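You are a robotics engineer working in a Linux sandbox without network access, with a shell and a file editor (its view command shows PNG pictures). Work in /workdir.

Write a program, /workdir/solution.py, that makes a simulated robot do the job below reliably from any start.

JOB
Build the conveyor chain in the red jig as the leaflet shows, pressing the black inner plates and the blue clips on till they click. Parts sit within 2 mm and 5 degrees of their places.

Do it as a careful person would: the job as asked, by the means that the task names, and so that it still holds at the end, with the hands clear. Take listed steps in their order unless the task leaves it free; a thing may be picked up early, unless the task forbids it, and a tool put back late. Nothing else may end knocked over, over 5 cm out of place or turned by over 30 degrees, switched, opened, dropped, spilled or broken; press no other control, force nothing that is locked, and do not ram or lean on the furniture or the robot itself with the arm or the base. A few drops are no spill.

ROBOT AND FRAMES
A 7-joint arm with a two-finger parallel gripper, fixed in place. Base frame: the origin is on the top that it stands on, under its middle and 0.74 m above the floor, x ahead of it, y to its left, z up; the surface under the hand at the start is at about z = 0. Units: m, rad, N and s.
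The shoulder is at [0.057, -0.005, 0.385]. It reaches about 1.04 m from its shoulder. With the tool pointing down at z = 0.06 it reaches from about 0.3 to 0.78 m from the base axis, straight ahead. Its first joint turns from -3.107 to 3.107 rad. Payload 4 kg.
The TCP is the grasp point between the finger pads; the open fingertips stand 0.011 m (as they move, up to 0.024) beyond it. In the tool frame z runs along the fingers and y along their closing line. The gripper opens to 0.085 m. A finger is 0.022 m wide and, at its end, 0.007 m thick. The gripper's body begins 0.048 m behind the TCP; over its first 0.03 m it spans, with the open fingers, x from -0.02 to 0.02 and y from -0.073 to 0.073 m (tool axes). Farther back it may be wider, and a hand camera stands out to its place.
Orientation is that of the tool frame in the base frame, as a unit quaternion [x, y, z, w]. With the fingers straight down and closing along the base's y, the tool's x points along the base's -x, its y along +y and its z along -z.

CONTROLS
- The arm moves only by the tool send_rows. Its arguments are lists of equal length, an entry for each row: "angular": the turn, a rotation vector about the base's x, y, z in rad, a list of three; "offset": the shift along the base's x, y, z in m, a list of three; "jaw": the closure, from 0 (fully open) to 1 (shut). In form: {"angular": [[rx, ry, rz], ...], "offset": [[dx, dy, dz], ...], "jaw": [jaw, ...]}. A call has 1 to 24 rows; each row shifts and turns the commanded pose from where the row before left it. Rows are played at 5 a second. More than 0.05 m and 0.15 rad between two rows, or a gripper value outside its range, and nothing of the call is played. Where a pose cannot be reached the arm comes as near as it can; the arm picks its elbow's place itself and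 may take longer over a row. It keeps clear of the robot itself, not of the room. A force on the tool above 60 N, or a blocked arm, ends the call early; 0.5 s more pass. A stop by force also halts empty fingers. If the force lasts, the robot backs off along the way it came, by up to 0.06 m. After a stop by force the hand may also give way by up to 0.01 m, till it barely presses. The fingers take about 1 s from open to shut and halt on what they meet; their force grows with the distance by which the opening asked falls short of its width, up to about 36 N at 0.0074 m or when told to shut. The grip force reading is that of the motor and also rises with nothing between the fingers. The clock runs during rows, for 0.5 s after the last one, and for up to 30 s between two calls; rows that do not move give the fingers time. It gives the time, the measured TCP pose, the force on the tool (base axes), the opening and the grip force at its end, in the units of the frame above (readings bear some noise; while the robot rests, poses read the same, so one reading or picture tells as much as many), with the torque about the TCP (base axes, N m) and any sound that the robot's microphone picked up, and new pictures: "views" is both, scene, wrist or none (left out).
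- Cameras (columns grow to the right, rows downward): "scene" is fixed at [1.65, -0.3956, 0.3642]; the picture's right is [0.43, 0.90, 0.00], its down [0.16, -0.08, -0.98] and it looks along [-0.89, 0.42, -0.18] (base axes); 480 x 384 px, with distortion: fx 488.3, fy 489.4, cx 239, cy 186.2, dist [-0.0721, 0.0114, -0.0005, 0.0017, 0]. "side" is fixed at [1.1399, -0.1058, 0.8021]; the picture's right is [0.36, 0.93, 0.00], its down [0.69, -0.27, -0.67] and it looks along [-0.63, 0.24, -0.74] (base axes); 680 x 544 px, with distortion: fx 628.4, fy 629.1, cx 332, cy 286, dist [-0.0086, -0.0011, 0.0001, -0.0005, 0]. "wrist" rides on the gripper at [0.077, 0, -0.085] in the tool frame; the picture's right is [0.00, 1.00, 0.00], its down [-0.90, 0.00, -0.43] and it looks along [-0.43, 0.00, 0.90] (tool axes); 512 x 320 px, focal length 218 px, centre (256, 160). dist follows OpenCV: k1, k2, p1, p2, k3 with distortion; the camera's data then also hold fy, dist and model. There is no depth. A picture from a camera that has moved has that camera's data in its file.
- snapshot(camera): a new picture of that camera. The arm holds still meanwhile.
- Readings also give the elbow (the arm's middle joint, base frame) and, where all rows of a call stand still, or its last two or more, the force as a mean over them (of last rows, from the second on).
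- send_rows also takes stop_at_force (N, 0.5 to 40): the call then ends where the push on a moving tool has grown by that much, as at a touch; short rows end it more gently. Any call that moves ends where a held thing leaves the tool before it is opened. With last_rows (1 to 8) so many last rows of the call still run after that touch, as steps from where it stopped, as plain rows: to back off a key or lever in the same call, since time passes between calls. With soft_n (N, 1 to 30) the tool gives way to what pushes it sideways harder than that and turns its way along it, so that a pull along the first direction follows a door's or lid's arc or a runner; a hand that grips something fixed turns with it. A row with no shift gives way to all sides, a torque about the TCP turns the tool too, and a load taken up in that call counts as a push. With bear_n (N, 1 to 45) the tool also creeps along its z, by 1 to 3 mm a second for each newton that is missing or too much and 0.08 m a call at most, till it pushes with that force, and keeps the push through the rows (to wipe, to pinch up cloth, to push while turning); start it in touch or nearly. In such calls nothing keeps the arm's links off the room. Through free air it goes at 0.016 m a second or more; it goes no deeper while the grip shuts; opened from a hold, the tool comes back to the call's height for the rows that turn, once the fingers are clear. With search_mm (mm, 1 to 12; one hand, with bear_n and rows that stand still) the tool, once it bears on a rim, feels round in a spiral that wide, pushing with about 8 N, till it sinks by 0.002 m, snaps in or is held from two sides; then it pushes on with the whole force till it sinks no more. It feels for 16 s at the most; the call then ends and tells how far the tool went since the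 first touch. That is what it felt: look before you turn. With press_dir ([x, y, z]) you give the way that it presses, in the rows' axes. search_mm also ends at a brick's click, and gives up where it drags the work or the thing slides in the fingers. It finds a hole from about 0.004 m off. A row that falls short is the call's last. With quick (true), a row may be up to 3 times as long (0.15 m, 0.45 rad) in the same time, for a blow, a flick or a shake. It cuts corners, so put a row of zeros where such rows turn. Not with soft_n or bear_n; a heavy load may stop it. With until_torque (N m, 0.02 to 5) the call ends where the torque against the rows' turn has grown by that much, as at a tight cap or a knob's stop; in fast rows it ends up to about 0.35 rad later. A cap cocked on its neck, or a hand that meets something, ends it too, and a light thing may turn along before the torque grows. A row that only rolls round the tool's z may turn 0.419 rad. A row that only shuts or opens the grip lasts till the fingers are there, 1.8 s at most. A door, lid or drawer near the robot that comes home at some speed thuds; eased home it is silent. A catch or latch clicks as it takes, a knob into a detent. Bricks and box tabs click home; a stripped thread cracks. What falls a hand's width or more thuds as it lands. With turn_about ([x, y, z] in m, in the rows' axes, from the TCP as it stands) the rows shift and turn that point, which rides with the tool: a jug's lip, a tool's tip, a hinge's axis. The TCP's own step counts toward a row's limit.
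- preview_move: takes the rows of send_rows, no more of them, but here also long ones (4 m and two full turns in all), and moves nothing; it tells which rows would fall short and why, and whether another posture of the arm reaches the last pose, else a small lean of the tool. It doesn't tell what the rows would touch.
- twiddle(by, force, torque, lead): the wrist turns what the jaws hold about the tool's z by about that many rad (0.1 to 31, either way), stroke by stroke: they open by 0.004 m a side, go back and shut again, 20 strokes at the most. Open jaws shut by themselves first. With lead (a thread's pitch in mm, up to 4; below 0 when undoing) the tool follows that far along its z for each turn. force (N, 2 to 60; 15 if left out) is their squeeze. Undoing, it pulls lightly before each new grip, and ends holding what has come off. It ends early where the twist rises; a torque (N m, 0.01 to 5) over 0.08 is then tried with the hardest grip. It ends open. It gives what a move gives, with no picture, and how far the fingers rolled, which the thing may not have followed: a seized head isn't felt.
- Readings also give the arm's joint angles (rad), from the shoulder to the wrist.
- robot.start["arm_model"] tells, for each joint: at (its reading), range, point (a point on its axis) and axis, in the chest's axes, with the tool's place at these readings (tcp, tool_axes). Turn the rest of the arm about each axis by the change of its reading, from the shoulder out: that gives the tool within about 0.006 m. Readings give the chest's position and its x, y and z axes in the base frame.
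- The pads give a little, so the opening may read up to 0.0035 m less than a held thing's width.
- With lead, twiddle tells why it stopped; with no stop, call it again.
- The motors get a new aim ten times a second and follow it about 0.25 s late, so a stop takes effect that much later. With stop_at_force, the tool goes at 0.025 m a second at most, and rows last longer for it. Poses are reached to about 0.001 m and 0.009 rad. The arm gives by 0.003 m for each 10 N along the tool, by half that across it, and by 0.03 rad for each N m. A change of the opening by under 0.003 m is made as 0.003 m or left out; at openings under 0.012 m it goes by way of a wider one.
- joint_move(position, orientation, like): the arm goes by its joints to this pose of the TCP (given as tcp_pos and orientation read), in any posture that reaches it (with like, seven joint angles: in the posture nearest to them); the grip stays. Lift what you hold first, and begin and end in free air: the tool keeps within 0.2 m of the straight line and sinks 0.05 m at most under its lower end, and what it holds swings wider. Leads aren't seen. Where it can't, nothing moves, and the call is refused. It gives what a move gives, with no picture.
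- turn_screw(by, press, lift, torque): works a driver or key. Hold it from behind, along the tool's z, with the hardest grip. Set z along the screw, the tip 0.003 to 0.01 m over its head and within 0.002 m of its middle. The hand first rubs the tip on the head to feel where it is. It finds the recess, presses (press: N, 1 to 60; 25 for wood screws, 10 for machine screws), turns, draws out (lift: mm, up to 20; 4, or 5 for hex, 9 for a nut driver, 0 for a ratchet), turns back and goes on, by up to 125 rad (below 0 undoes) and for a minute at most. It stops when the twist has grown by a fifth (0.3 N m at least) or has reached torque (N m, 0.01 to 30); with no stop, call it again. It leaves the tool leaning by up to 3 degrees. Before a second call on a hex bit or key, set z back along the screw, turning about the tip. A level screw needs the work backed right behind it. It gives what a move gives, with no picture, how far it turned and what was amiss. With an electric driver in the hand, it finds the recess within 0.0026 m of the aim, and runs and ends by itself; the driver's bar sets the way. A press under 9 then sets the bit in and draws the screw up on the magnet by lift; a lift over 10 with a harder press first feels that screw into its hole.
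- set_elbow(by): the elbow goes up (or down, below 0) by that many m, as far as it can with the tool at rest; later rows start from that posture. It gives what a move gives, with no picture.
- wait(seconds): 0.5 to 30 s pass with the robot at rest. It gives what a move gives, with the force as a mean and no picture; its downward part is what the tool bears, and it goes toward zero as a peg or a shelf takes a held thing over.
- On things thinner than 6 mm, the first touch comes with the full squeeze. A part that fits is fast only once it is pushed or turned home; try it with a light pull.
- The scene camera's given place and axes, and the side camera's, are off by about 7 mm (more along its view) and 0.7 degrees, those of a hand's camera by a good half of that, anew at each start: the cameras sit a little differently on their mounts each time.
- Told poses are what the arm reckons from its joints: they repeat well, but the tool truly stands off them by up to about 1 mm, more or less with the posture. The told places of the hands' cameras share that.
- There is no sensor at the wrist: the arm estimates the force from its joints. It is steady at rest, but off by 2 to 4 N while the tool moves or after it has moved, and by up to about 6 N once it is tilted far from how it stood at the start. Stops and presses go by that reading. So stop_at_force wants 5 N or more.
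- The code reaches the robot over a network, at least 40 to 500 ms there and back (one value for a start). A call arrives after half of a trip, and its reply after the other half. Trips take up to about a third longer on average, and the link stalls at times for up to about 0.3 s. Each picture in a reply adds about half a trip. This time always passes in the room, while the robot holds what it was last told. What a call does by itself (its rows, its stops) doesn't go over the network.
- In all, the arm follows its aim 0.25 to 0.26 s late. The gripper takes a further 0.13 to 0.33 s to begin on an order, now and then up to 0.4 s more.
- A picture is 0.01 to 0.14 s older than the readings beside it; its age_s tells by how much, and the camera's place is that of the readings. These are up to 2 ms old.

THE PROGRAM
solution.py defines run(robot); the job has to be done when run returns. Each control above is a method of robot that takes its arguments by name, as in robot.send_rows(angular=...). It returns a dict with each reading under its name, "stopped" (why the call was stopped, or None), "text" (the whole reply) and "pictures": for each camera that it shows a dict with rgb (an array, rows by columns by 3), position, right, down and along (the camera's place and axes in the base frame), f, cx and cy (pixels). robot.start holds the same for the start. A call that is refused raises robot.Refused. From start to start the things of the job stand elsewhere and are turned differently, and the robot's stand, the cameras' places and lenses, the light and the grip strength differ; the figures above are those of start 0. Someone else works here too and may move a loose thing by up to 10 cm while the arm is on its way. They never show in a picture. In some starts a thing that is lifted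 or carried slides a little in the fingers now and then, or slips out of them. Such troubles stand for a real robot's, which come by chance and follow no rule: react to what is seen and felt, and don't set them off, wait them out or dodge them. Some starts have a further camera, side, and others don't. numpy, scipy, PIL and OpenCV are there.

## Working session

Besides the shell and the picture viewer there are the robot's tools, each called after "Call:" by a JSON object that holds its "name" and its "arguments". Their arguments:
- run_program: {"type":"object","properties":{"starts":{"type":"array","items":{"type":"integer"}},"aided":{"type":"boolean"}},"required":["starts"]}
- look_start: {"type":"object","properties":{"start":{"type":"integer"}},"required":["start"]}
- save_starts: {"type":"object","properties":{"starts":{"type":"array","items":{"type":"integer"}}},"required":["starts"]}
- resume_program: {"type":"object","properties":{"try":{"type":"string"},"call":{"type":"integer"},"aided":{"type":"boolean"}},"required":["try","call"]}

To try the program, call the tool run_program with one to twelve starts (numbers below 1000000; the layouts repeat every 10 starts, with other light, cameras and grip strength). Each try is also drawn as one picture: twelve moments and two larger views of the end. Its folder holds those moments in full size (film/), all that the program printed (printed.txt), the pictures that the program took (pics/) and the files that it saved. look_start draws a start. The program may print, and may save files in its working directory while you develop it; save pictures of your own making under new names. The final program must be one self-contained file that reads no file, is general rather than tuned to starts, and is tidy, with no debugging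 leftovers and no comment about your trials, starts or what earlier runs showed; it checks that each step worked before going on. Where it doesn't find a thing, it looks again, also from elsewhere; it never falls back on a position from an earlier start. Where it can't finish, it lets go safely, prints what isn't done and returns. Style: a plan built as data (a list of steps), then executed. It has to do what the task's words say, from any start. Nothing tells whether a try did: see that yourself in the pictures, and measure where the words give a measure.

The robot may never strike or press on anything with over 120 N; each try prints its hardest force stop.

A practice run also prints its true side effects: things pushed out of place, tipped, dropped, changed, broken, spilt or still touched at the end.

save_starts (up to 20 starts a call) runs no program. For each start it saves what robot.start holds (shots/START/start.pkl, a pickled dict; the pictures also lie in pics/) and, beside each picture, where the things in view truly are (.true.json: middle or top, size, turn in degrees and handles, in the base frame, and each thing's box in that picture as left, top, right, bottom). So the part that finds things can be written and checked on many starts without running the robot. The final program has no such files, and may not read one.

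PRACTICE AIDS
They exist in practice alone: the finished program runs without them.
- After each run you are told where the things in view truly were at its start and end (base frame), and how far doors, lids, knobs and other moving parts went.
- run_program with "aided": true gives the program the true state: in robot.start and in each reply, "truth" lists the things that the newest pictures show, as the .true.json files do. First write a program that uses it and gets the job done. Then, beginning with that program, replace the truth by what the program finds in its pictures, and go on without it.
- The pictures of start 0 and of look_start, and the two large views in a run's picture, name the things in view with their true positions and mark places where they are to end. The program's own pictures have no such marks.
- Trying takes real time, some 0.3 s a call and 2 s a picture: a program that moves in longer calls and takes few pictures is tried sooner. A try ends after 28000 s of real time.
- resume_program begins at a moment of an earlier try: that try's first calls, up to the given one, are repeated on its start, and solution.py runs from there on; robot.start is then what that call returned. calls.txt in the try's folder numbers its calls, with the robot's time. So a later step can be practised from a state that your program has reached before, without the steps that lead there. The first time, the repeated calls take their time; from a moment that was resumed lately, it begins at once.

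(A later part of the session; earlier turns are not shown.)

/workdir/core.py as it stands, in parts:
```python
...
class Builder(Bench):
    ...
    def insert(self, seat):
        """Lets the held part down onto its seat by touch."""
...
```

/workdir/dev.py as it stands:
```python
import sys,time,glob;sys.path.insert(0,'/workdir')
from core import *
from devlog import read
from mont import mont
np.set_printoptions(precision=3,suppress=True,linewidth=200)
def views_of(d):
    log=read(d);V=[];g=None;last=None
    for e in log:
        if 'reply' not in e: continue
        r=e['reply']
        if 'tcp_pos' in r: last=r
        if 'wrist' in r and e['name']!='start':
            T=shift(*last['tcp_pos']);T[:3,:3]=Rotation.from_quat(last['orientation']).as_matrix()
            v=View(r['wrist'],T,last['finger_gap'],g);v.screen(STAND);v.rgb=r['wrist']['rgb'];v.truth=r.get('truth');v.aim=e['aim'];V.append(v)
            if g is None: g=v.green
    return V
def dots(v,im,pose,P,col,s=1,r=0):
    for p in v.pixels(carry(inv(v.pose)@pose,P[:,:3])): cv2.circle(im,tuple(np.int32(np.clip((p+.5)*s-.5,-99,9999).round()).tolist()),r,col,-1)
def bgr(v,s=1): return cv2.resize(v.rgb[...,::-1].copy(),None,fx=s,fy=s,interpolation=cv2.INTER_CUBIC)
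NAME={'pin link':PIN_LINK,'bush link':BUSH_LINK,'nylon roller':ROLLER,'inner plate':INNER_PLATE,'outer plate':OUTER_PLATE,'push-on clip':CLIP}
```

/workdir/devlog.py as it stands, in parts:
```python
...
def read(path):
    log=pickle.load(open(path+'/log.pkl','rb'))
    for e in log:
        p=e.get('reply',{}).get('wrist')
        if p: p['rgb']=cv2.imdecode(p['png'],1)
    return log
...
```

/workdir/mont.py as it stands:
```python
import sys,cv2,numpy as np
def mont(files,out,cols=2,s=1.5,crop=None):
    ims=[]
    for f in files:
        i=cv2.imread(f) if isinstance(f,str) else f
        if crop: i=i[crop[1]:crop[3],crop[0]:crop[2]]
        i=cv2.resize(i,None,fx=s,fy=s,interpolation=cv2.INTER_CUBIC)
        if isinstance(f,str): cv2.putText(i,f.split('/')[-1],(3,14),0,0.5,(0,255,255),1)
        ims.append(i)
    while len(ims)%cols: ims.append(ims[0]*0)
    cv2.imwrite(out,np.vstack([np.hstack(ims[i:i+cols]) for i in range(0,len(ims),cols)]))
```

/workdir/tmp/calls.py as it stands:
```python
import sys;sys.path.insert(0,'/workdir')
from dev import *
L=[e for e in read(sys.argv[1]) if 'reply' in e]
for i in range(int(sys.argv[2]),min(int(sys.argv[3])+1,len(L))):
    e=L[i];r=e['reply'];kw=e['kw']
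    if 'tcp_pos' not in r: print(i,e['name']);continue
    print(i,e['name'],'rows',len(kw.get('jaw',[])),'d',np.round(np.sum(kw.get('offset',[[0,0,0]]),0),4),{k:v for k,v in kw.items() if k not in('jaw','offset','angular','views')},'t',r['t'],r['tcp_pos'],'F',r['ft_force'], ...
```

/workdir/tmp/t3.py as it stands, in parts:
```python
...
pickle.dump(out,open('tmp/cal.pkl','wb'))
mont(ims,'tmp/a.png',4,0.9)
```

Call:
{"name": "run_program", "arguments": {"starts": [0,1,2,3,4,5,6,7,8,9], "aided": true}}

```text
start 0: the program ran to its end; ended at 467 s after 229 calls; force stops 0; side effects: none; picture: runs/010_start0/film.png
truly, at the start (base frame, m): pin link middle [0.414, 0.047, 0.02], turned 176.0 degrees; outer plate middle [0.166, 0.126, 0.02], turned -1.0 degrees; pin link middle [0.715, 0.018, 0.02], turned -107.0 degrees; outer plate middle [0.169, 0.236, 0.02], turned -1.0 degrees; bush link middle [0.747, 0.313, 0.012], turned 0.0 degrees; bush link middle [0.787, 0.109, 0.012], turned 100.0 degrees; bush link middle [0.886, 0.21, 0.012], turned 41.0 degrees; nylon roller middle [0.395, 0.27, 0.008], turned -117.0 degrees; nylon roller middle [0.346, 0.341, 0.008], turned -15.0 degrees; nylon roller middle [0.642, 0.228, 0.008], turned -166.0 degrees; nylon roller middle [0.723, 0.249, 0.008], turned -95.0 degrees; nylon roller middle [0.549, 0.299, 0.008], turned 109.0 degrees; nylon roller middle [0.589, 0.372, 0.008], turned -138.0 degrees; push-on clip middle [0.168, 0.181, 0.019], turned -1.0 degrees; push-on clip middle [0.17, 0.291, 0.019], turned -1.0 degrees; inner plate middle [0.272, 0.124, 0.02], turned -1.0 degrees
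truly, at the end (base frame, m): pin link middle [0.45, 0.185, 0.032], turned 0.0 degrees; outer plate middle [0.166, 0.126, 0.02], turned -1.0 degrees; pin link middle [0.55, 0.185, 0.032], turned 0.0 degrees; outer plate middle [0.169, 0.236, 0.02], turned -1.0 degrees; bush link middle [0.5, 0.185, 0.028], turned -180.0 degrees; bush link middle [0.4, 0.185, 0.028], turned -180.0 degrees; bush link middle [0.6, 0.185, 0.028], turned 180.0 degrees; nylon roller middle [0.375, 0.185, 0.028], turned 78.0 degrees; nylon roller middle [0.475, 0.185, 0.028], turned -71.0 degrees; nylon roller middle [0.618, 0.251, 0.011], turned -135.0 degrees; nylon roller middle [0.575, 0.186, 0.028], turned -118.0 degrees; nylon roller middle [0.425, 0.185, 0.028], turned 51.0 degrees; nylon roller middle [0.526, 0.186, 0.028], turned -176.0 degrees; push-on clip middle [0.168, 0.181, 0.019], turned -1.0 degrees; push-on clip middle [0.17, 0.291, 0.019], turned -1.0 degrees; inner plate middle [0.272, 0.124, 0.02], turned -1.0 degrees
fit the pin link at -50 mm: stopped in row 9: the held thing left the tool; the commanded pose is now the measured one
fit the roller at +125 mm: stopped in row 6: the held thing left the tool; the commanded pose is now the measured one
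fit the roller at +125 mm: no roller is to be seen
fit the roller at +125 mm: no roller is to be seen
Stopped: too many attempts have failed. Not done: fit the roller at +125 mm; fit the inner plate at -100 mm; press the inner plate at -100 mm; fit the inner pla
real time 414 s, calls 276

start 1: the program ran to its end; ended at 702 s after 306 calls; force stops 0; side effects: none; picture: runs/010_start1/film.png
truly, at the start (base frame, m): pin link middle [0.127, -0.264, 0.02], turned -176.0 degrees; outer plate middle [0.842, -0.128, 0.02], turned -174.0 degrees; pin link middle [0.417, -0.313, 0.02], turned -168.0 degrees; outer plate middle [0.853, -0.238, 0.02], turned -174.0 degrees; bush link middle [0.2, -0.246, 0.012], turned -82.0 degrees; bush link middle [0.479, -0.077, 0.012], turned 81.0 degrees; bush link middle [0.265, -0.245, 0.012], turned 123.0 degrees; nylon roller middle [0.627, -0.051, 0.008], turned 38.0 degrees; nylon roller middle [0.242, -0.161, 0.008], turned 127.0 degrees; nylon roller middle [0.568, -0.342, 0.008], turned 33.0 degrees; nylon roller middle [0.386, -0.076, 0.008], turned 100.0 degrees; nylon roller middle [0.352, 0.017, 0.008], turned 55.0 degrees; nylon roller middle [0.577, -0.093, 0.008], turned -155.0 degrees; push-on clip middle [0.847, -0.183, 0.019], turned -174.0 degrees; push-on clip middle [0.858, -0.293, 0.019], turned -174.0 degrees; inner plate middle [0.736, -0.139, 0.02], turned -174.0 degrees
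truly, at the end (base frame, m): pin link middle [0.45, -0.185, 0.032], turned 0.0 degrees; outer plate middle [0.45, -0.185, 0.043], turned -180.0 degrees; pin link middle [0.55, -0.185, 0.032], turned 0.0 degrees; outer plate middle [0.55, -0.185, 0.043], turned -180.0 degrees; bush link middle [0.6, -0.185, 0.028], turned 0.0 degrees; bush link middle [0.4, -0.185, 0.028], turned 0.0 degrees; bush link middle [0.5, -0.185, 0.028], turned -180.0 degrees; nylon roller middle [0.525, -0.185, 0.028], turned -35.0 degrees; nylon roller middle [0.625, -0.185, 0.028], turned 124.0 degrees; nylon roller middle [0.475, -0.185, 0.028], turned 120.0 degrees; nylon roller middle [0.375, -0.185, 0.028], turned 17.0 degrees; nylon roller middle [0.575, -0.185, 0.028], turned 42.0 degrees; nylon roller middle [0.425, -0.185, 0.028], turned -158.0 degrees; push-on clip middle [0.45, -0.185, 0.047], turned 180.0 degrees; push-on clip middle [0.55, -0.185, 0.047], turned -180.0 degrees; inner plate middle [0.6, -0.185, 0.039], turned -180.0 degrees
real time 723 s, calls 410

start 2: the program ran to its end; ended at 226 s after 131 calls; force stops 0; side effects: none; picture: runs/010_start2/film.png
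truly, at the start (base frame, m): pin link middle [0.818, 0.119, 0.02], turned 171.0 degrees; outer plate middle [0.088, 0.246, 0.02], turned -11.0 degrees; pin link middle [0.503, 0.402, 0.02], turned 117.0 degrees; outer plate middle [0.109, 0.354, 0.02], turned -11.0 degrees; bush link middle [0.852, 0.275, 0.012], turned -147.0 degrees; bush link middle [0.718, 0.215, 0.012], turned 29.0 degrees; bush link middle [0.698, 0.307, 0.012], turned 51.0 degrees; nylon roller middle [0.531, 0.169, 0.008], turned 13.0 degrees; nylon roller middle [0.339, 0.096, 0.008], turned 134.0 degrees; nylon roller middle [0.496, 0.313, 0.008], turned -98.0 degrees; nylon roller middle [0.576, 0.084, 0.008], turned 100.0 degrees; nylon roller middle [0.466, 0.055, 0.008], turned 55.0 degrees; nylon roller middle [0.703, 0.055, 0.008], turned 96.0 degrees; push-on clip middle [0.098, 0.3, 0.019], turned -11.0 degrees; push-on clip middle [0.119, 0.408, 0.019], turned -11.0 degrees; inner plate middle [0.192, 0.226, 0.02], turned -11.0 degrees
truly, at the end (base frame, m): pin link middle [0.818, 0.119, 0.02], turned 171.0 degrees; outer plate middle [0.088, 0.246, 0.02], turned -11.0 degrees; pin link middle [0.4, 0.235, 0.032], turned 0.0 degrees; outer plate middle [0.109, 0.354, 0.02], turned -11.0 degrees; bush link middle [0.852, 0.275, 0.012], turned -147.0 degrees; bush link middle [0.718, 0.215, 0.012], turned 29.0 degrees; bush link middle [0.698, 0.307, 0.012], turned 51.0 degrees; nylon roller middle [0.531, 0.169, 0.008], turned 13.0 degrees; nylon roller middle [0.339, 0.096, 0.008], turned 134.0 degrees; nylon roller middle [0.496, 0.313, 0.008], turned -98.0 degrees; nylon roller middle [0.576, 0.084, 0.008], turned 100.0 degrees; nylon roller middle [0.466, 0.055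, 0.008], turned 55.0 degrees; nylon roller middle [0.703, 0.055, 0.008], turned 96.0 degrees; push-on clip middle [0.098, 0.3, 0.019], turned -11.0 degrees; push-on clip middle [0.119, 0.408, 0.019], turned -11.0 degrees; inner plate middle [0.192, 0.226, 0.02], turned -11.0 degrees
fit the pin link at +50 mm: the pin link is not where it was seen
fit the pin link at +50 mm: the pin link is not where it was seen
fit the pin link at +50 mm: the pin link is not where it was seen
Stopped: too many attempts have failed. Not done: fit the pin link at +50 mm; fit the bush link at -100 mm; fit the bush link at +0 mm; fit the bush link at +10
real time 201 s, calls 137

start 3: the program ran to its end; ended at 500 s after 219 calls; force stops 0; side effects: none; picture: runs/010_start3/film.png
truly, at the start (base frame, m): pin link middle [0.59, 0.324, 0.02], turned -102.0 degrees; outer plate middle [0.025, 0.25, 0.02], turned -13.0 degrees; pin link middle [0.675, 0.146, 0.02], turned -94.0 degrees; outer plate middle [0.05, 0.357, 0.02], turned -13.0 degrees; bush link middle [0.747, 0.046, 0.012], turned -28.0 degrees; bush link middle [0.413, 0.355, 0.012], turned -149.0 degrees; bush link middle [0.751, 0.137, 0.012], turned 144.0 degrees; nylon roller middle [0.324, 0.304, 0.008], turned -5.0 degrees; nylon roller middle [0.434, 0.289, 0.008], turned -68.0 degrees; nylon roller middle [0.258, 0.039, 0.008], turned -105.0 degrees; nylon roller middle [0.504, 0.304, 0.008], turned -144.0 degrees; nylon roller middle [0.698, 0.264, 0.008], turned -26.0 degrees; nylon roller middle [0.794, 0.255, 0.008], turned -5.0 degrees; push-on clip middle [0.038, 0.303, 0.019], turned -13.0 degrees; push-on clip middle [0.063, 0.41, 0.019], turned -13.0 degrees; inner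 plate middle [0.128, 0.225, 0.02], turned -13.0 degrees
truly, at the end (base frame, m): pin link middle [0.35, 0.235, 0.032], turned -179.0 degrees; outer plate middle [0.025, 0.25, 0.02], turned -13.0 degrees; pin link middle [0.45, 0.235, 0.032], turned 0.0 degrees; outer plate middle [0.05, 0.357, 0.02], turned -13.0 degrees; bush link middle [0.5, 0.235, 0.028], turned 0.0 degrees; bush link middle [0.3, 0.235, 0.028], turned 0.0 degrees; bush link middle [0.401, 0.235, 0.028], turned 180.0 degrees; nylon roller middle [0.275, 0.234, 0.028], turned -154.0 degrees; nylon roller middle [0.325, 0.235, 0.028], turned 170.0 degrees; nylon roller middle [0.525, 0.235, 0.028], turned -68.0 degrees; nylon roller middle [0.375, 0.235, 0.028], turned 131.0 degrees; nylon roller middle [0.426, 0.235, 0.028], turned -40.0 degrees; nylon roller middle [0.475, 0.235, 0.028], turned -33.0 degrees; push-on clip middle [0.038, 0.303, 0.019], turned -13.0 degrees; push-on clip middle [0.063, 0.41, 0.019], turned -13.0 degrees; inner plate middle [0.128, 0.225, 0.02], turned -13.0 degrees
fit the inner plate at +100 mm: no inner plate lies where the fingers can take it
fit the inner plate at +100 mm: no inner plate lies where the fingers can take it
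fit the inner plate at +100 mm: no inner plate lies where the fingers can take it
Stopped: too many attempts have failed. Not done: fit the inner plate at +100 mm; press the inner plate at +100 mm; fit the outer plate at -50 mm; fit the outer
real time 524 s, calls 287

start 4: the program ran to its end; ended at 710 s after 351 calls; force stops 0; side effects: none; picture: runs/010_start4/film.png
truly, at the start (base frame, m): pin link middle [0.771, -0.415, 0.02], turned -135.0 degrees; outer plate middle [0.266, 0.121, 0.02], turned -58.0 degrees; pin link middle [0.686, -0.214, 0.02], turned 130.0 degrees; outer plate middle [0.359, 0.179, 0.02], turned -58.0 degrees; bush link middle [0.494, -0.032, 0.012], turned 137.0 degrees; bush link middle [0.669, -0.301, 0.012], turned -17.0 degrees; bush link middle [0.711, -0.129, 0.012], turned 34.0 degrees; nylon roller middle [0.535, 0.071, 0.008], turned 152.0 degrees; nylon roller middle [0.659, -0.042, 0.008], turned -45.0 degrees; nylon roller middle [0.595, -0.144, 0.008], turned -54.0 degrees; nylon roller middle [0.407, -0.211, 0.008], turned -142.0 degrees; nylon roller middle [0.57, -0.337, 0.008], turned 8.0 degrees; nylon roller middle [0.554, -0.098, 0.008], turned -48.0 degrees; push-on clip middle [0.312, 0.15, 0.019], turned -58.0 degrees; push-on clip middle [0.406, 0.208, 0.019], turned -58.0 degrees; inner plate middle [0.322, 0.031, 0.02], turned -58.0 degrees
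truly, at the end (base frame, m): pin link middle [0.449, -0.117, 0.032], turned 135.0 degrees; outer plate middle [0.52, -0.187, 0.043], turned 135.0 degrees; pin link middle [0.52, -0.187, 0.032], turned -45.0 degrees; outer plate middle [0.449, -0.117, 0.043], turned -45.0 degrees; bush link middle [0.414, -0.081, 0.028], turned 135.0 degrees; bush link middle [0.555, -0.222, 0.028], turned -45.0 degrees; bush link middle [0.484, -0.152, 0.028], turned -45.0 degrees; nylon roller middle [0.573, -0.24, 0.028], turned 87.0 degrees; nylon roller middle [0.537, -0.205, 0.028], turned -142.0 degrees; nylon roller middle [0.467, -0.135, 0.028], turned -69.0 degrees; nylon roller middle [0.396, -0.063, 0.028], turned 15.0 degrees; nylon roller middle [0.502, -0.17, 0.028], turned 78.0 degrees; nylon roller middle [0.431, -0.099, 0.028], turned 163.0 degrees; push-on clip middle [0.52, -0.187, 0.047], turned -45.0 degrees; push-on clip middle [0.449, -0.117, 0.047], turned -45.0 degrees; inner plate middle [0.555, -0.222, 0.039], turned -45.0 degrees
fit the outer plate at +50 mm: the fingers did not close on the outer plate
fit the outer plate at +50 mm: the fingers did not close on the outer plate
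real time 780 s, calls 456

start 5: the program ran to its end; ended at 583 s after 270 calls; force stops 0; side effects: none; picture: runs/010_start5/film.png
truly, at the start (base frame, m): pin link middle [0.709, -0.293, 0.02], turned -67.0 degrees; outer plate middle [0.263, 0.111, 0.02], turned -45.0 degrees; pin link middle [0.645, -0.503, 0.02], turned -112.0 degrees; outer plate middle [0.34, 0.189, 0.02], turned -45.0 degrees; bush link middle [0.803, -0.193, 0.012], turned -75.0 degrees; bush link middle [0.393, -0.23, 0.012], turned -116.0 degrees; bush link middle [0.62, -0.342, 0.012], turned -90.0 degrees; nylon roller middle [0.455, 0.307, 0.008], turned -85.0 degrees; nylon roller middle [0.625, -0.158, 0.008], turned -62.0 degrees; nylon roller middle [0.447, 0.031, 0.008], turned -104.0 degrees; nylon roller middle [0.332, -0.196, 0.008], turned 44.0 degrees; nylon roller middle [0.505, -0.017, 0.008], turned -82.0 degrees; nylon roller middle [0.522, -0.093, 0.008], turned -111.0 degrees; push-on clip middle [0.301, 0.15, 0.019], turned -45.0 degrees; push-on clip middle [0.379, 0.228, 0.019], turned -45.0 degrees; inner plate middle [0.338, 0.036, 0.02], turned -45.0 degrees
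truly, at the end (base frame, m): pin link middle [0.449, -0.117, 0.032], turned 135.0 degrees; outer plate middle [0.246, 0.089, 0.02], turned -42.0 degrees; pin link middle [0.52, -0.187, 0.032], turned -44.0 degrees; outer plate middle [0.449, -0.117, 0.043], turned -45.0 degrees; bush link middle [0.555, -0.223, 0.028], turned 135.0 degrees; bush link middle [0.414, -0.081, 0.028], turned -45.0 degrees; bush link middle [0.485, -0.152, 0.028], turned -45.0 degrees; nylon roller middle [0.574, -0.24, 0.028], turned 179.0 degrees; nylon roller middle [0.502, -0.17, 0.028], turned -104.0 degrees; nylon roller middle [0.396, -0.063, 0.028], turned -171.0 degrees; nylon roller middle [0.538, -0.205, 0.028], turned 126.0 degrees; nylon roller middle [0.467, -0.135, 0.028], turned -110.0 degrees; nylon roller middle [0.431, -0.099, 0.028], turned -113.0 degrees; push-on clip middle [0.283, 0.132, 0.019], turned -42.0 degrees; push-on clip middle [0.356, 0.214, 0.019], turned -42.0 degrees; inner plate middle [0.414, -0.081, 0.039], turned -45.0 degrees
fit the pin link at -50 mm: the pin link cannot be made out in the fingers
fit the outer plate at +50 mm: the fingers did not close on the outer plate
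fit the outer plate at +50 mm: the fingers did not close on the outer plate
fit the outer plate at +50 mm: the fingers did not close on the outer plate
Stopped: too many attempts have failed. Not done: fit the outer plate at +50 mm; fit the clip at -50 mm; press the clip at -50 mm; fit the clip at +50 mm; press
real time 560 s, calls 350

start 6: the program ran to its end; ended at 790 s after 346 calls; force stops 0; side effects: none; picture: runs/010_start6/film.png
truly, at the start (base frame, m): pin link middle [0.765, 0.096, 0.02], turned -52.0 degrees; outer plate middle [0.172, 0.202, 0.02], turned 11.0 degrees; pin link middle [0.83, 0.222, 0.02], turned -5.0 degrees; outer plate middle [0.152, 0.31, 0.02], turned 11.0 degrees; bush link middle [0.76, 0.43, 0.012], turned -88.0 degrees; bush link middle [0.503, 0.334, 0.012], turned -170.0 degrees; bush link middle [0.623, 0.061, 0.012], turned 84.0 degrees; nylon roller middle [0.494, 0.068, 0.008], turned -113.0 degrees; nylon roller middle [0.71, 0.178, 0.008], turned 58.0 degrees; nylon roller middle [0.379, 0.337, 0.008], turned -149.0 degrees; nylon roller middle [0.416, 0.08, 0.008], turned -8.0 degrees; nylon roller middle [0.546, 0.268, 0.008], turned 0.0 degrees; nylon roller middle [0.619, 0.373, 0.008], turned 117.0 degrees; push-on clip middle [0.162, 0.256, 0.019], turned 11.0 degrees; push-on clip middle [0.141, 0.364, 0.019], turned 11.0 degrees; inner plate middle [0.277, 0.222, 0.02], turned 11.0 degrees
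truly, at the end (base frame, m): pin link middle [0.45, 0.185, 0.032], turned 0.0 degrees; outer plate middle [0.55, 0.185, 0.043], turned 0.0 degrees; pin link middle [0.55, 0.185, 0.032], turned 0.0 degrees; outer plate middle [0.45, 0.185, 0.043], turned 0.0 degrees; bush link middle [0.6, 0.185, 0.028], turned 180.0 degrees; bush link middle [0.4, 0.185, 0.028], turned -180.0 degrees; bush link middle [0.5, 0.185, 0.028], turned -180.0 degrees; nylon roller middle [0.425, 0.186, 0.028], turned -113.0 degrees; nylon roller middle [0.525, 0.185, 0.028], turned 134.0 degrees; nylon roller middle [0.626, 0.185, 0.028], turned 161.0 degrees; nylon roller middle [0.375, 0.185, 0.028], turned 131.0 degrees; nylon roller middle [0.476, 0.185, 0.028], turned -90.0 degrees; nylon roller middle [0.576, 0.186, 0.028], turned 24.0 degrees; push-on clip middle [0.45, 0.185, 0.047], turned 0.0 degrees; push-on clip middle [0.55, 0.185, 0.047], turned 0.0 degrees; inner plate middle [0.4, 0.185, 0.039], turned -180.0 degrees
real time 1079 s, calls 467

start 7: the program ran to its end; ended at 736 s after 343 calls; force stops 0; side effects: none; picture: runs/010_start7/film.png
truly, at the start (base frame, m): pin link middle [0.759, 0.258, 0.02], turned 46.0 degrees; outer plate middle [0.148, 0.244, 0.02], turned -19.0 degrees; pin link middle [0.847, 0.387, 0.02], turned 58.0 degrees; outer plate middle [0.184, 0.348, 0.02], turned -19.0 degrees; bush link middle [0.628, 0.313, 0.012], turned -176.0 degrees; bush link middle [0.729, 0.067, 0.012], turned -72.0 degrees; bush link middle [0.524, 0.035, 0.012], turned -103.0 degrees; nylon roller middle [0.445, 0.348, 0.008], turned 123.0 degrees; nylon roller middle [0.533, 0.444, 0.008], turned 51.0 degrees; nylon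 roller middle [0.533, 0.311, 0.008], turned -139.0 degrees; nylon roller middle [0.355, 0.125, 0.008], turned 12.0 degrees; nylon roller middle [0.668, 0.435, 0.008], turned -20.0 degrees; nylon roller middle [0.539, 0.136, 0.008], turned 120.0 degrees; push-on clip middle [0.166, 0.296, 0.019], turned -19.0 degrees; push-on clip middle [0.203, 0.4, 0.019], turned -19.0 degrees; inner plate middle [0.248, 0.209, 0.02], turned -19.0 degrees
truly, at the end (base frame, m): pin link middle [0.45, 0.235, 0.032], turned 0.0 degrees; outer plate middle [0.55, 0.235, 0.043], turned -180.0 degrees; pin link middle [0.55, 0.235, 0.032], turned 180.0 degrees; outer plate middle [0.45, 0.235, 0.043], turned 0.0 degrees; bush link middle [0.4, 0.235, 0.028], turned 0.0 degrees; bush link middle [0.6, 0.235, 0.028], turned 0.0 degrees; bush link middle [0.5, 0.235, 0.028], turned 0.0 degrees; nylon roller middle [0.425, 0.235, 0.028], turned 4.0 degrees; nylon roller middle [0.575, 0.236, 0.028], turned -42.0 degrees; nylon roller middle [0.476, 0.235, 0.028], turned -145.0 degrees; nylon roller middle [0.375, 0.235, 0.028], turned 20.0 degrees; nylon roller middle [0.625, 0.235, 0.028], turned -63.0 degrees; nylon roller middle [0.525, 0.235, 0.028], turned 180.0 degrees; push-on clip middle [0.55, 0.235, 0.047], turned 0.0 degrees; push-on clip middle [0.45, 0.235, 0.047], turned 0.0 degrees; inner plate middle [0.6, 0.235, 0.039], turned 0.0 degrees
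fit the outer plate at +50 mm: the fingers did not close on the outer plate
fit the outer plate at +50 mm: stopped in row 7: the held thing left the tool; the commanded pose is now the measured one
real time 897 s, calls 460

start 8: the program ran to its end; ended at 544 s after 267 calls; force stops 0; side effects: none; picture: runs/010_start8/film.png
truly, at the start (base frame, m): pin link middle [0.763, 0.265, 0.02], turned 55.0 degrees; outer plate middle [-0.004, 0.234, 0.02], turned -2.0 degrees; pin link middle [0.649, 0.213, 0.02], turned 89.0 degrees; outer plate middle [-0.001, 0.344, 0.02], turned -2.0 degrees; bush link middle [0.4, 0.159, 0.012], turned -32.0 degrees; bush link middle [0.657, 0.357, 0.012], turned -98.0 degrees; bush link middle [0.447, 0.353, 0.012], turned 160.0 degrees; nylon roller middle [0.204, 0.438, 0.008], turned 52.0 degrees; nylon roller middle [0.234, 0.331, 0.008], turned -52.0 degrees; nylon roller middle [0.287, 0.092, 0.008], turned -83.0 degrees; nylon roller middle [0.13, 0.064, 0.008], turned -101.0 degrees; nylon roller middle [0.565, 0.315, 0.008], turned -62.0 degrees; nylon roller middle [0.471, 0.023, 0.008], turned -165.0 degrees; push-on clip middle [-0.003, 0.289, 0.019], turned -2.0 degrees; push-on clip middle [0.001, 0.399, 0.019], turned -2.0 degrees; inner plate middle [0.101, 0.23, 0.02], turned -2.0 degrees
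truly, at the end (base frame, m): pin link middle [0.4, 0.235, 0.032], turned 0.0 degrees; outer plate middle [-0.002, 0.232, 0.02], turned -2.0 degrees; pin link middle [0.3, 0.235, 0.032], turned -180.0 degrees; outer plate middle [0.301, 0.236, 0.043], turned 0.0 degrees; bush link middle [0.35, 0.235, 0.028], turned -1.0 degrees; bush link middle [0.45, 0.235, 0.028], turned -180.0 degrees; bush link middle [0.25, 0.235, 0.028], turned -180.0 degrees; nylon roller middle [0.326, 0.235, 0.028], turned -27.0 degrees; nylon roller middle [0.225, 0.235, 0.028], turned -87.0 degrees; nylon roller middle [0.275, 0.235, 0.028], turned -51.0 degrees; nylon roller middle [0.475, 0.235, 0.028], turned 145.0 degrees; nylon roller middle [0.375, 0.234, 0.028], turned -81.0 degrees; nylon roller middle [0.425, 0.235, 0.028], turned -96.0 degrees; push-on clip middle [-0.002, 0.289, 0.019], turned -2.0 degrees; push-on clip middle [0.002, 0.399, 0.019], turned -2.0 degrees; inner plate middle [0.45, 0.235, 0.039], turned -179.0 degrees
fit the outer plate at +50 mm: stopped in row 4: the held thing left the tool; the commanded pose is now the measured one
fit the outer plate at +50 mm: no outer plate lies where the fingers can take it
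fit the outer plate at +50 mm: no outer plate lies where the fingers can take it
Stopped: too many attempts have failed. Not done: fit the outer plate at +50 mm; fit the clip at -50 mm; press the clip at -50 mm; fit the clip at +50 mm; press
real time 537 s, calls 352

start 9: the program ran to its end; ended at 225 s after 103 calls; force stops 0; side effects: none; picture: runs/010_start9/film.png
truly, at the start (base frame, m): pin link middle [0.8, 0.035, 0.02], turned 112.0 degrees; outer plate middle [0.171, 0.226, 0.02], turned 8.0 degrees; pin link middle [0.713, 0.174, 0.02], turned 40.0 degrees; outer plate middle [0.156, 0.335, 0.02], turned 8.0 degrees; bush link middle [0.481, 0.066, 0.012], turned 164.0 degrees; bush link middle [0.588, 0.364, 0.012], turned -170.0 degrees; bush link middle [0.765, 0.271, 0.012], turned 117.0 degrees; nylon roller middle [0.561, 0.166, 0.008], turned -32.0 degrees; nylon roller middle [0.408, 0.076, 0.008], turned -154.0 degrees; nylon roller middle [0.502, 0.158, 0.008], turned 149.0 degrees; nylon roller middle [0.84, 0.18, 0.008], turned -143.0 degrees; nylon roller middle [0.447, 0.122, 0.008], turned 61.0 degrees; nylon roller middle [0.614, 0.436, 0.008], turned 78.0 degrees; push-on clip middle [0.163, 0.28, 0.019], turned 8.0 degrees; push-on clip middle [0.148, 0.389, 0.019], turned 8.0 degrees; inner plate middle [0.276, 0.24, 0.02], turned 8.0 degrees
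truly, at the end (base frame, m): pin link middle [0.8, 0.035, 0.02], turned 112.0 degrees; outer plate middle [0.171, 0.226, 0.02], turned 8.0 degrees; pin link middle [0.45, 0.235, 0.032], turned 180.0 degrees; outer plate middle [0.156, 0.335, 0.02], turned 8.0 degrees; bush link middle [0.481, 0.066, 0.012], turned 164.0 degrees; bush link middle [0.588, 0.364, 0.012], turned -170.0 degrees; bush link middle [0.765, 0.271, 0.012], turned 117.0 degrees; nylon roller middle [0.561, 0.166, 0.008], turned -32.0 degrees; nylon roller middle [0.408, 0.076, 0.008], turned -154.0 degrees; nylon roller middle [0.502, 0.158, 0.008], turned 149.0 degrees; nylon roller middle [0.84, 0.18, 0.008], turned -143.0 degrees; nylon roller middle [0.447, 0.122, 0.008], turned 61.0 degrees; nylon roller middle [0.614, 0.436, 0.008], turned 78.0 degrees; push-on clip middle [0.163, 0.28, 0.019], turned 8.0 degrees; push-on clip middle [0.148, 0.389, 0.019], turned 8.0 degrees; inner plate middle [0.276, 0.24, 0.02], turned 8.0 degrees
fit the pin link at +50 mm: no pin link is to be seen
fit the pin link at +50 mm: no pin link is to be seen
fit the pin link at +50 mm: no pin link is to be seen
Stopped: too many attempts have failed. Not done: fit the pin link at +50 mm; fit the bush link at -100 mm; fit the bush link at +0 mm; fit the bush link at +10
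real time 196 s, calls 111
```

```bash
cd /workdir
for s in 2 9; do echo == $s; grep -v "jig d\|placed\|inhand\|touch" runs/010_start$s/trace.txt | cut -c1-200 | head -12; done; for s in 4 5 7 8; do echo == $s; grep -A14 "fit the outer plate at +50 mm$" runs/010_start$s/trace.txt | cut -c1-210; done; echo; grep "lost" runs/010*/trace.txt
```

```text
== 2
 20    40  survey pin 2 bush3 roll6 inne3 oute2 clip2
 20    40 fit the pin link at -50 mm
 22    47  grasp at [0.502, 0.403, -0.0] cost 0.2 grip 0 pitch -0.0 direct 1 q=[0.9, 1.0, 0.3, 1.3, -0.4, 0.9, -0.0] ideal=[0.7, 1.0, 0.0, 1.2, 0.0, 0.9, -0.2]
 33    72 fit the pin link at +50 mm
 55   105  !! approach: the pin link is not where it was seen
 55   105  ## fit the pin link at +50 mm: the pin link is not where it was seen
 92   163  !! approach: the pin link is not where it was seen
 92   163  ## fit the pin link at +50 mm: the pin link is not where it was seen
129   222  !! approach: the pin link is not where it was seen
129   222  ## fit the pin link at +50 mm: the pin link is not where it was seen
130   224  ## Stopped: too many attempts have failed. Not done: fit the pin link at +50 mm; fit the bush link at -100 mm; fit the bush link at +0 mm; fit the bush link at +100 mm; fit the roller at -1
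== 9
 20    43  survey pin 1 bush3 roll8 inne3 oute2 clip2
 20    43 fit the pin link at -50 mm
 22    49  grasp at [0.713, 0.174, -0.0] cost 0.2 grip 0 pitch -0.0 direct 1 q=[0.4, 1.2, 0.5, 0.8, -0.5, 1.2, -0.9] ideal=[0.3, 1.2, -0.0, 0.8, 0.0, 1.1, -1.1]
 33    85    search miss=[0.1, 0.6, 0.1, -17.1, 0.9, 2.8] text=t: 84.8
tcp_pos: [0.4502, 0.2345, 0.038]
orientation: [0.703, 0.711, 0.002, -0.006]
ft_force: [-0.5, 0.3, 0.4]
mean force: [-2.18, -1.05, 7.78]
torque: [0.03, -0.11, 0.0]
finger_gap: 0.0588
gripper_force: 33.6
joint angles: [0.464, 0.93, -0.096, 1.826, 0.166, 0.391, 0.906]
== 4
278   562 fit the outer plate at +50 mm
280   567  grasp at [0.264, 0.121, 0.018] cost 2.1 grip 1 pitch -0.3 direct 1 q=[-0.1, 1.0, -0.9, 2.2, 1.0, 0.9, -1.0] ideal=[0.5, 0.7, 0.0, 2.2, 0.0, 0.5, 0.0]
283   574  ## fit the outer plate at +50 mm: the fingers did not close on the outer plate
285   579  !! recover: the arm fell short of its aim
287   582  grasp at [0.263, 0.121, 0.018] cost 1.9 grip 1 pitch -0.3 direct 1 q=[-0.1, 1.0, -0.9, 2.2, 1.0, 0.9, -1.0] ideal=[0.5, 0.7, 0.0, 2.2, 0.0, 0.5, 0.0]
290   589  ## fit the outer plate at +50 mm: the fingers did not close on the outer plate
294   596  grasp at [0.263, 0.121, 0.018] cost 1.9 grip 1 pitch -0.3 direct 1 q=[-0.1, 1.0, -0.9, 2.2, 1.0, 0.9, -1.0] ideal=[0.6, 0.7, 0.0, 2.2, 0.0, 0.5, 0.0]
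301   612    inhand share=0.53 kind=outer plate d=[-0.3, 0.9, -0.4, -12.7, -1.0, 1.4]
301   612    jig d=[0.0, 0.0, 0.0, 0.0, 0.0, -0.0] share=0.00
303   617    touch touched=True miss=[-0.1, 0.6, 1.0, -1.2, -2.2, -2.2]
306   620    placed d=[-0.0, 0.1, 0.3, -0.0, -0.0, 2.4] share=0.71 colour=(0.85,1.00)
306   620 fit the clip at -50 mm
308   626  grasp at [0.403, 0.209, 0.018] cost 0.4 grip 0 pitch -0.2 direct 1 q=[-0.1, 0.9, -0.6, 2.0, 0.6, 0.5, -1.9] ideal=[0.4, 0.8, -0.0, 2.0, -0.4, 0.5, -1.0]
314   638    inhand share=0.74 kind=clip d=[0.3, 0.1, -0.1, -0.4, 2.9, 1.2]
314   638    jig d=[0.0, -0.4, 0.1, 0.0, 0.0, 0.7] share=0.74
== 5
245   521 fit the outer plate at +50 mm
247   526  grasp at [0.263, 0.111, 0.018] cost 2.2 grip 1 pitch -0.4 direct 1 q=[0.5, 0.8, -0.1, 2.1, 0.2, 0.7, -0.1] ideal=[0.6, 0.8, -0.0, 2.1, 0.1, 0.6, 0.1]
250   538  ## fit the outer plate at +50 mm: the fingers did not close on the outer plate
251   540  !! recover: stopped in row 5: the held thing left the tool; the commanded pose is now the measured one
255   546  grasp at [0.259, 0.102, 0.018] cost 2.0 grip 1 pitch -0.4 direct 1 q=[0.5, 0.8, -0.1, 2.1, 0.3, 0.6, -0.0] ideal=[0.6, 0.8, 0.0, 2.1, 0.1, 0.6, 0.1]
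258   558  ## fit the outer plate at +50 mm: the fingers did not close on the outer plate
259   559  !! recover: stopped in row 6: the held thing left the tool; the commanded pose is now the measured one
265   568  grasp at [0.253, 0.096, 0.018] cost 2.1 grip 1 pitch -0.4 direct 1 q=[0.5, 0.8, -0.1, 2.2, 0.3, 0.6, -0.0] ideal=[0.6, 0.8, 0.0, 2.2, 0.1, 0.6, 0.1]
268   580  ## fit the outer plate at +50 mm: the fingers did not close on the outer plate
269   581  !! recover: stopped in row 5: the held thing left the tool; the commanded pose is now the measured one
269   581  ## Stopped: too many attempts have failed. Not done: fit the outer plate at +50 mm; fit the clip at -50 mm; press the clip at -50 mm; fit the clip at +50 mm; press the clip at +50 mm.
== 7
263   568 fit the outer plate at +50 mm
265   573  grasp at [0.147, 0.244, 0.018] cost 1.9 grip 1 pitch -0.3 direct 1 q=[1.1, 0.8, -0.1, 2.1, 0.1, 0.6, -0.1] ideal=[1.2, 0.8, 0.0, 2.1, 0.0, 0.6, 0.0]
268   581  ## fit the outer plate at +50 mm: the fingers did not close on the outer plate
270   586  !! recover: the arm fell short of its aim
272   589  grasp at [0.148, 0.241, 0.018] cost 1.8 grip 1 pitch -0.3 direct 1 q=[1.1, 0.8, -0.1, 2.1, 0.1, 0.6, -0.1] ideal=[1.2, 0.8, -0.0, 2.1, 0.0, 0.6, 0.0]
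276   598  ## fit the outer plate at +50 mm: stopped in row 7: the held thing left the tool; the commanded pose is now the measured one
279   602    lost at=[-352.3, 6.6, 68.5] seen=[[-0.34, -0.075, -0.0]]
281   605    lost at=[-352.3, 6.6, 68.5] seen=[[-0.34, -0.075, -0.0]]
283   611  grasp at [0.16, 0.161, -0.0] cost 2.5 grip 0 pitch 0.6 direct 1 q=[-0.2, 1.2, -1.0, 2.1, 0.8, 0.9, 1.8] ideal=[-0.0, 1.0, -0.7, 2.1, 0.5, 0.7, 2.2]
290   628    inhand share=0.83 kind=outer plate d=[0.4, 0.1, -0.1, -0.1, -0.5, 12.9]
290   628    jig d=[0.0, 0.4, 0.1, -0.0, -0.0, 0.8] share=0.86
292   633    touch touched=True miss=[-0.3, 0.1, 0.5, -2.0, -0.5, -0.5]
295   637    placed d=[0.6, 0.1, 0.2, 0.0, 0.0, -7.4] share=0.81 colour=(0.98,1.00)
295   637 fit the clip at -50 mm
297   641  grasp at [0.202, 0.4, 0.018] cost 0.3 grip 0 pitch -0.2 direct 1 q=[0.5, 1.0, -0.9, 1.9, -2.3, -0.7, 1.0] ideal=[1.1, 0.8, 0.0, 1.9, -0.4, 0.5, -1.0]
== 8
250   514 fit the outer plate at +50 mm
252   520  grasp at [-0.005, 0.233, 0.018] cost 5.7 grip 1 pitch -0.4 direct 1 q=[2.0, 0.8, 0.3, 2.1, -0.4, 0.7, 0.2] ideal=[1.5, 0.8, -0.3, 2.1, 0.2, 0.7, -0.4]
256   528  ## fit the outer plate at +50 mm: stopped in row 4: the held thing left the tool; the commanded pose is now the measured one
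260   534    lost at=[-354.4, -2.3, 30.2] seen=[]
262   536    lost at=[-354.4, -2.3, 30.2] seen=[[-0.352, -0.003, 0.018]]
264   539  !! approach: no outer plate lies where the fingers can take it
264   539  ## fit the outer plate at +50 mm: no outer plate lies where the fingers can take it
265   540  !! approach: no outer plate lies where the fingers can take it
265   540  ## fit the outer plate at +50 mm: no outer plate lies where the fingers can take it
266   542  ## Stopped: too many attempts have failed. Not done: fit the outer plate at +50 mm; fit the clip at -50 mm; press the clip at -50 mm; fit the clip at +50 mm; press the clip at +50 mm.

runs/010_start0/trace.txt: 29    59    lost at=[-86.2, -138.0, 68.0] seen=[[-0.087, -0.132, -0.0]]
runs/010_start0/trace.txt: 31    61    lost at=[-86.2, -138.0, 68.0] seen=[[-0.088, -0.132, -0.0]]
runs/010_start0/trace.txt:184   387    lost at=[125.5, 48.3, 67.8] seen=[]
runs/010_start0/trace.txt:186   389    lost at=[125.5, 48.3, 67.8] seen=[]
runs/010_start7/trace.txt:279   602    lost at=[-352.3, 6.6, 68.5] seen=[[-0.34, -0.075, -0.0]]
runs/010_start7/trace.txt:281   605    lost at=[-352.3, 6.6, 68.5] seen=[[-0.34, -0.075, -0.0]]
runs/010_start8/trace.txt:260   534    lost at=[-354.4, -2.3, 30.2] seen=[]
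runs/010_start8/trace.txt:262   536    lost at=[-354.4, -2.3, 30.2] seen=[[-0.352, -0.003, 0.018]]
```

```bash
cd /workdir && export OMP_NUM_THREADS=1; python3 tmp/calls.py runs/010_start4 281 297 | grep -v snapshot | cut -c1-150; python3 tmp/calls.py runs/010_start5 248 251| cut -c1-200;  python3 tmp/calls.py runs/010_start8 253 257| cut -c1-200; grep -h "grip 1" runs/010*/trace.txt | grep 0.018 | cut -c1-80; python3 - <<'E'
import sys;sys.path.insert(0,'/workdir')
from dev import *
def pic(d,i):
    L=[e for e in read(d) if 'reply' in e]
    while 'wrist' not in L[i]['reply']: i+=1
    im=L[i]['reply']['wrist']['rgb'][...,::-1].copy();cv2.putText(im,'%s %d'%(d[-7:],i),(3,14),0,.5,(0,255,255));return im
mont([pic('runs/010_start2',35),pic('runs/010_start2',38),pic('runs/010_start9',5),pic('runs/010_start9',9),pic('runs/010_start0',184),pic('runs/010_start8',252)],'tmp/a.png',3,1.0)
E
```

```text
281 send_rows rows 3 d [-0.004 -0.003 -0.014] {} t 568.9 [0.2768, 0.1284, 0.0785] F [-0.7, -1.3, 1.9] gap 0.0851 0.1 q    
282 send_rows rows 16 d [-0.011 -0.007 -0.043] {'stop_at_force': 8.0} t 572.7 [0.2659, 0.1223, 0.0351] F [-1.3, 0.6, 0.7] gap 0.0851 0.0 q    
283 send_rows rows 3 d [0. 0. 0.] {} t 574.5 [0.2717, 0.1235, 0.0477] F [-0.8, 2.2, 5.7] gap 0.0151 2.9 q  stopped in row 3: the held thing left the t
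284 send_rows rows 3 d [0. 0. 0.] {} t 576.7 [0.2714, 0.124, 0.0478] F [-0.1, 0.1, -0.8] gap 0.0239 0.0 q    
285 send_rows rows 8 d [0.    0.    0.058] {} t 579.0 [0.2712, 0.1224, 0.1029] F [-1.0, 0.7, 0.7] gap 0.0239 0.0 q    
286 send_rows rows 6 d [ 0.01   0.009 -0.01 ] {} t 581.6 [0.2806, 0.1312, 0.0928] F [-1.0, 0.2, 0.7] gap 0.0851 0.0 q    
288 send_rows rows 3 d [-0.005 -0.001 -0.015] {} t 583.1 [0.2753, 0.1301, 0.0782] F [-0.7, -0.9, 1.6] gap 0.0851 0.0 q    
289 send_rows rows 15 d [-0.011 -0.008 -0.043] {'stop_at_force': 8.0} t 586.7 [0.2648, 0.1226, 0.0349] F [-1.4, -0.5, 0.9] gap 0.0851 0.1 q    
290 send_rows rows 3 d [0. 0. 0.] {} t 588.6 [0.2676, 0.1287, 0.0441] F [-2.5, 6.0, 12.4] gap 0.0504 5.6 q  stopped in row 1: the held thing left the 
291 send_rows rows 3 d [0. 0. 0.] {} t 591.2 [0.2686, 0.128, 0.0455] F [-1.5, 1.5, 1.0] gap 0.0596 0.0 q    
292 send_rows rows 9 d [0.    0.    0.058] {} t 593.6 [0.2678, 0.1257, 0.0992] F [-1.5, -0.9, 0.1] gap 0.0596 0.1 q    
293 send_rows rows 6 d [ 0.012  0.007 -0.006] {} t 596.0 [0.2797, 0.1335, 0.0935] F [-0.3, 0.3, 1.3] gap 0.0851 0.0 q    
295 send_rows rows 3 d [-0.004 -0.004 -0.015] {} t 597.5 [0.2757, 0.1297, 0.0781] F [-1.4, 1.4, 2.0] gap 0.0851 0.0 q    
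296 send_rows rows 16 d [-0.011 -0.008 -0.043] {'stop_at_force': 8.0} t 601.4 [0.264, 0.1219, 0.0346] F [-1.1, 1.7, 2.4] gap 0.0851 0.1 q    
297 send_rows rows 3 d [0. 0. 0.] {} t 603.0 [0.2648, 0.122, 0.0351] F [-1.3, 0.0, 2.8] gap 0.0749 39.0 q    
248 send_rows rows 3 d [-0.004 -0.005 -0.017] {} t 528.1 [0.277, 0.1254, 0.0775] F [0.3, -0.3, 0.6] gap 0.0851 0.2 q    
249 send_rows rows 16 d [-0.012 -0.013 -0.042] {'stop_at_force': 8.0} t 532.0 [0.2639, 0.1124, 0.0353] F [0.0, 0.4, 1.2] gap 0.0851 0.1 q    
250 send_rows rows 3 d [0. 0. 0.] {} t 538.1 [0.2697, 0.1181, 0.0454] F [5.1, 6.1, 25.9] gap 0.0 14.2 q    
251 send_rows rows 8 d [0.    0.    0.057] {} t 539.7 [0.2644, 0.1125, 0.0619] F [0.4, 0.3, 0.6] gap 0.0003 0.2 q  stopped in row 5: the held thing left the tool; the commanded pose is now the measure
253 send_rows rows 3 d [ 0.    -0.007 -0.017] {} t 520.9 [-0.0039, 0.2531, 0.0772] F [-0.1, -0.3, 0.1] gap 0.0847 0.0 q    
254 send_rows rows 16 d [-0.001 -0.017 -0.042] {'stop_at_force': 8.0} t 524.7 [-0.0038, 0.2362, 0.0353] F [-0.7, -0.1, 0.3] gap 0.0847 0.2 q    
255 send_rows rows 3 d [0. 0. 0.] {} t 527.0 [-0.0051, 0.2367, 0.0384] F [-2.8, 1.8, 6.5] gap 0.0727 28.9 q    
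256 send_rows rows 7 d [0.001 0.016 0.05 ] {} t 528.1 [-0.0041, 0.2351, 0.0477] F [-1.3, -0.7, -0.5] gap 0.0523 0.0 q  stopped in row 4: the held thing left the tool; the commanded pose is now the mea
257 send_rows rows 3 d [0. 0. 0.] {} t 529.9 [-0.0041, 0.2353, 0.0477] F [-1.8, -0.2, -0.7] gap 0.0612 0.1 q    
280   567  grasp at [0.264, 0.121, 0.018] cost 2.1 grip 1 pitch -0.3 direct 1 q=
287   582  grasp at [0.263, 0.121, 0.018] cost 1.9 grip 1 pitch -0.3 direct 1 q=
294   596  grasp at [0.263, 0.121, 0.018] cost 1.9 grip 1 pitch -0.3 direct 1 q=
247   526  grasp at [0.263, 0.111, 0.018] cost 2.2 grip 1 pitch -0.4 direct 1 q=
255   546  grasp at [0.259, 0.102, 0.018] cost 2.0 grip 1 pitch -0.4 direct 1 q=
265   568  grasp at [0.253, 0.096, 0.018] cost 2.1 grip 1 pitch -0.4 direct 1 q=
265   573  grasp at [0.147, 0.244, 0.018] cost 1.9 grip 1 pitch -0.3 direct 1 q=
272   589  grasp at [0.148, 0.241, 0.018] cost 1.8 grip 1 pitch -0.3 direct 1 q=
193   398  grasp at [0.104, 0.285, 0.018] cost 1.8 grip 1 pitch -0.2 direct 1 q=
215   444  grasp at [0.102, 0.23, 0.018] cost 2.3 grip 1 pitch -0.4 direct 1 q=[
252   520  grasp at [-0.005, 0.233, 0.018] cost 5.7 grip 1 pitch -0.4 direct 1 q
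```

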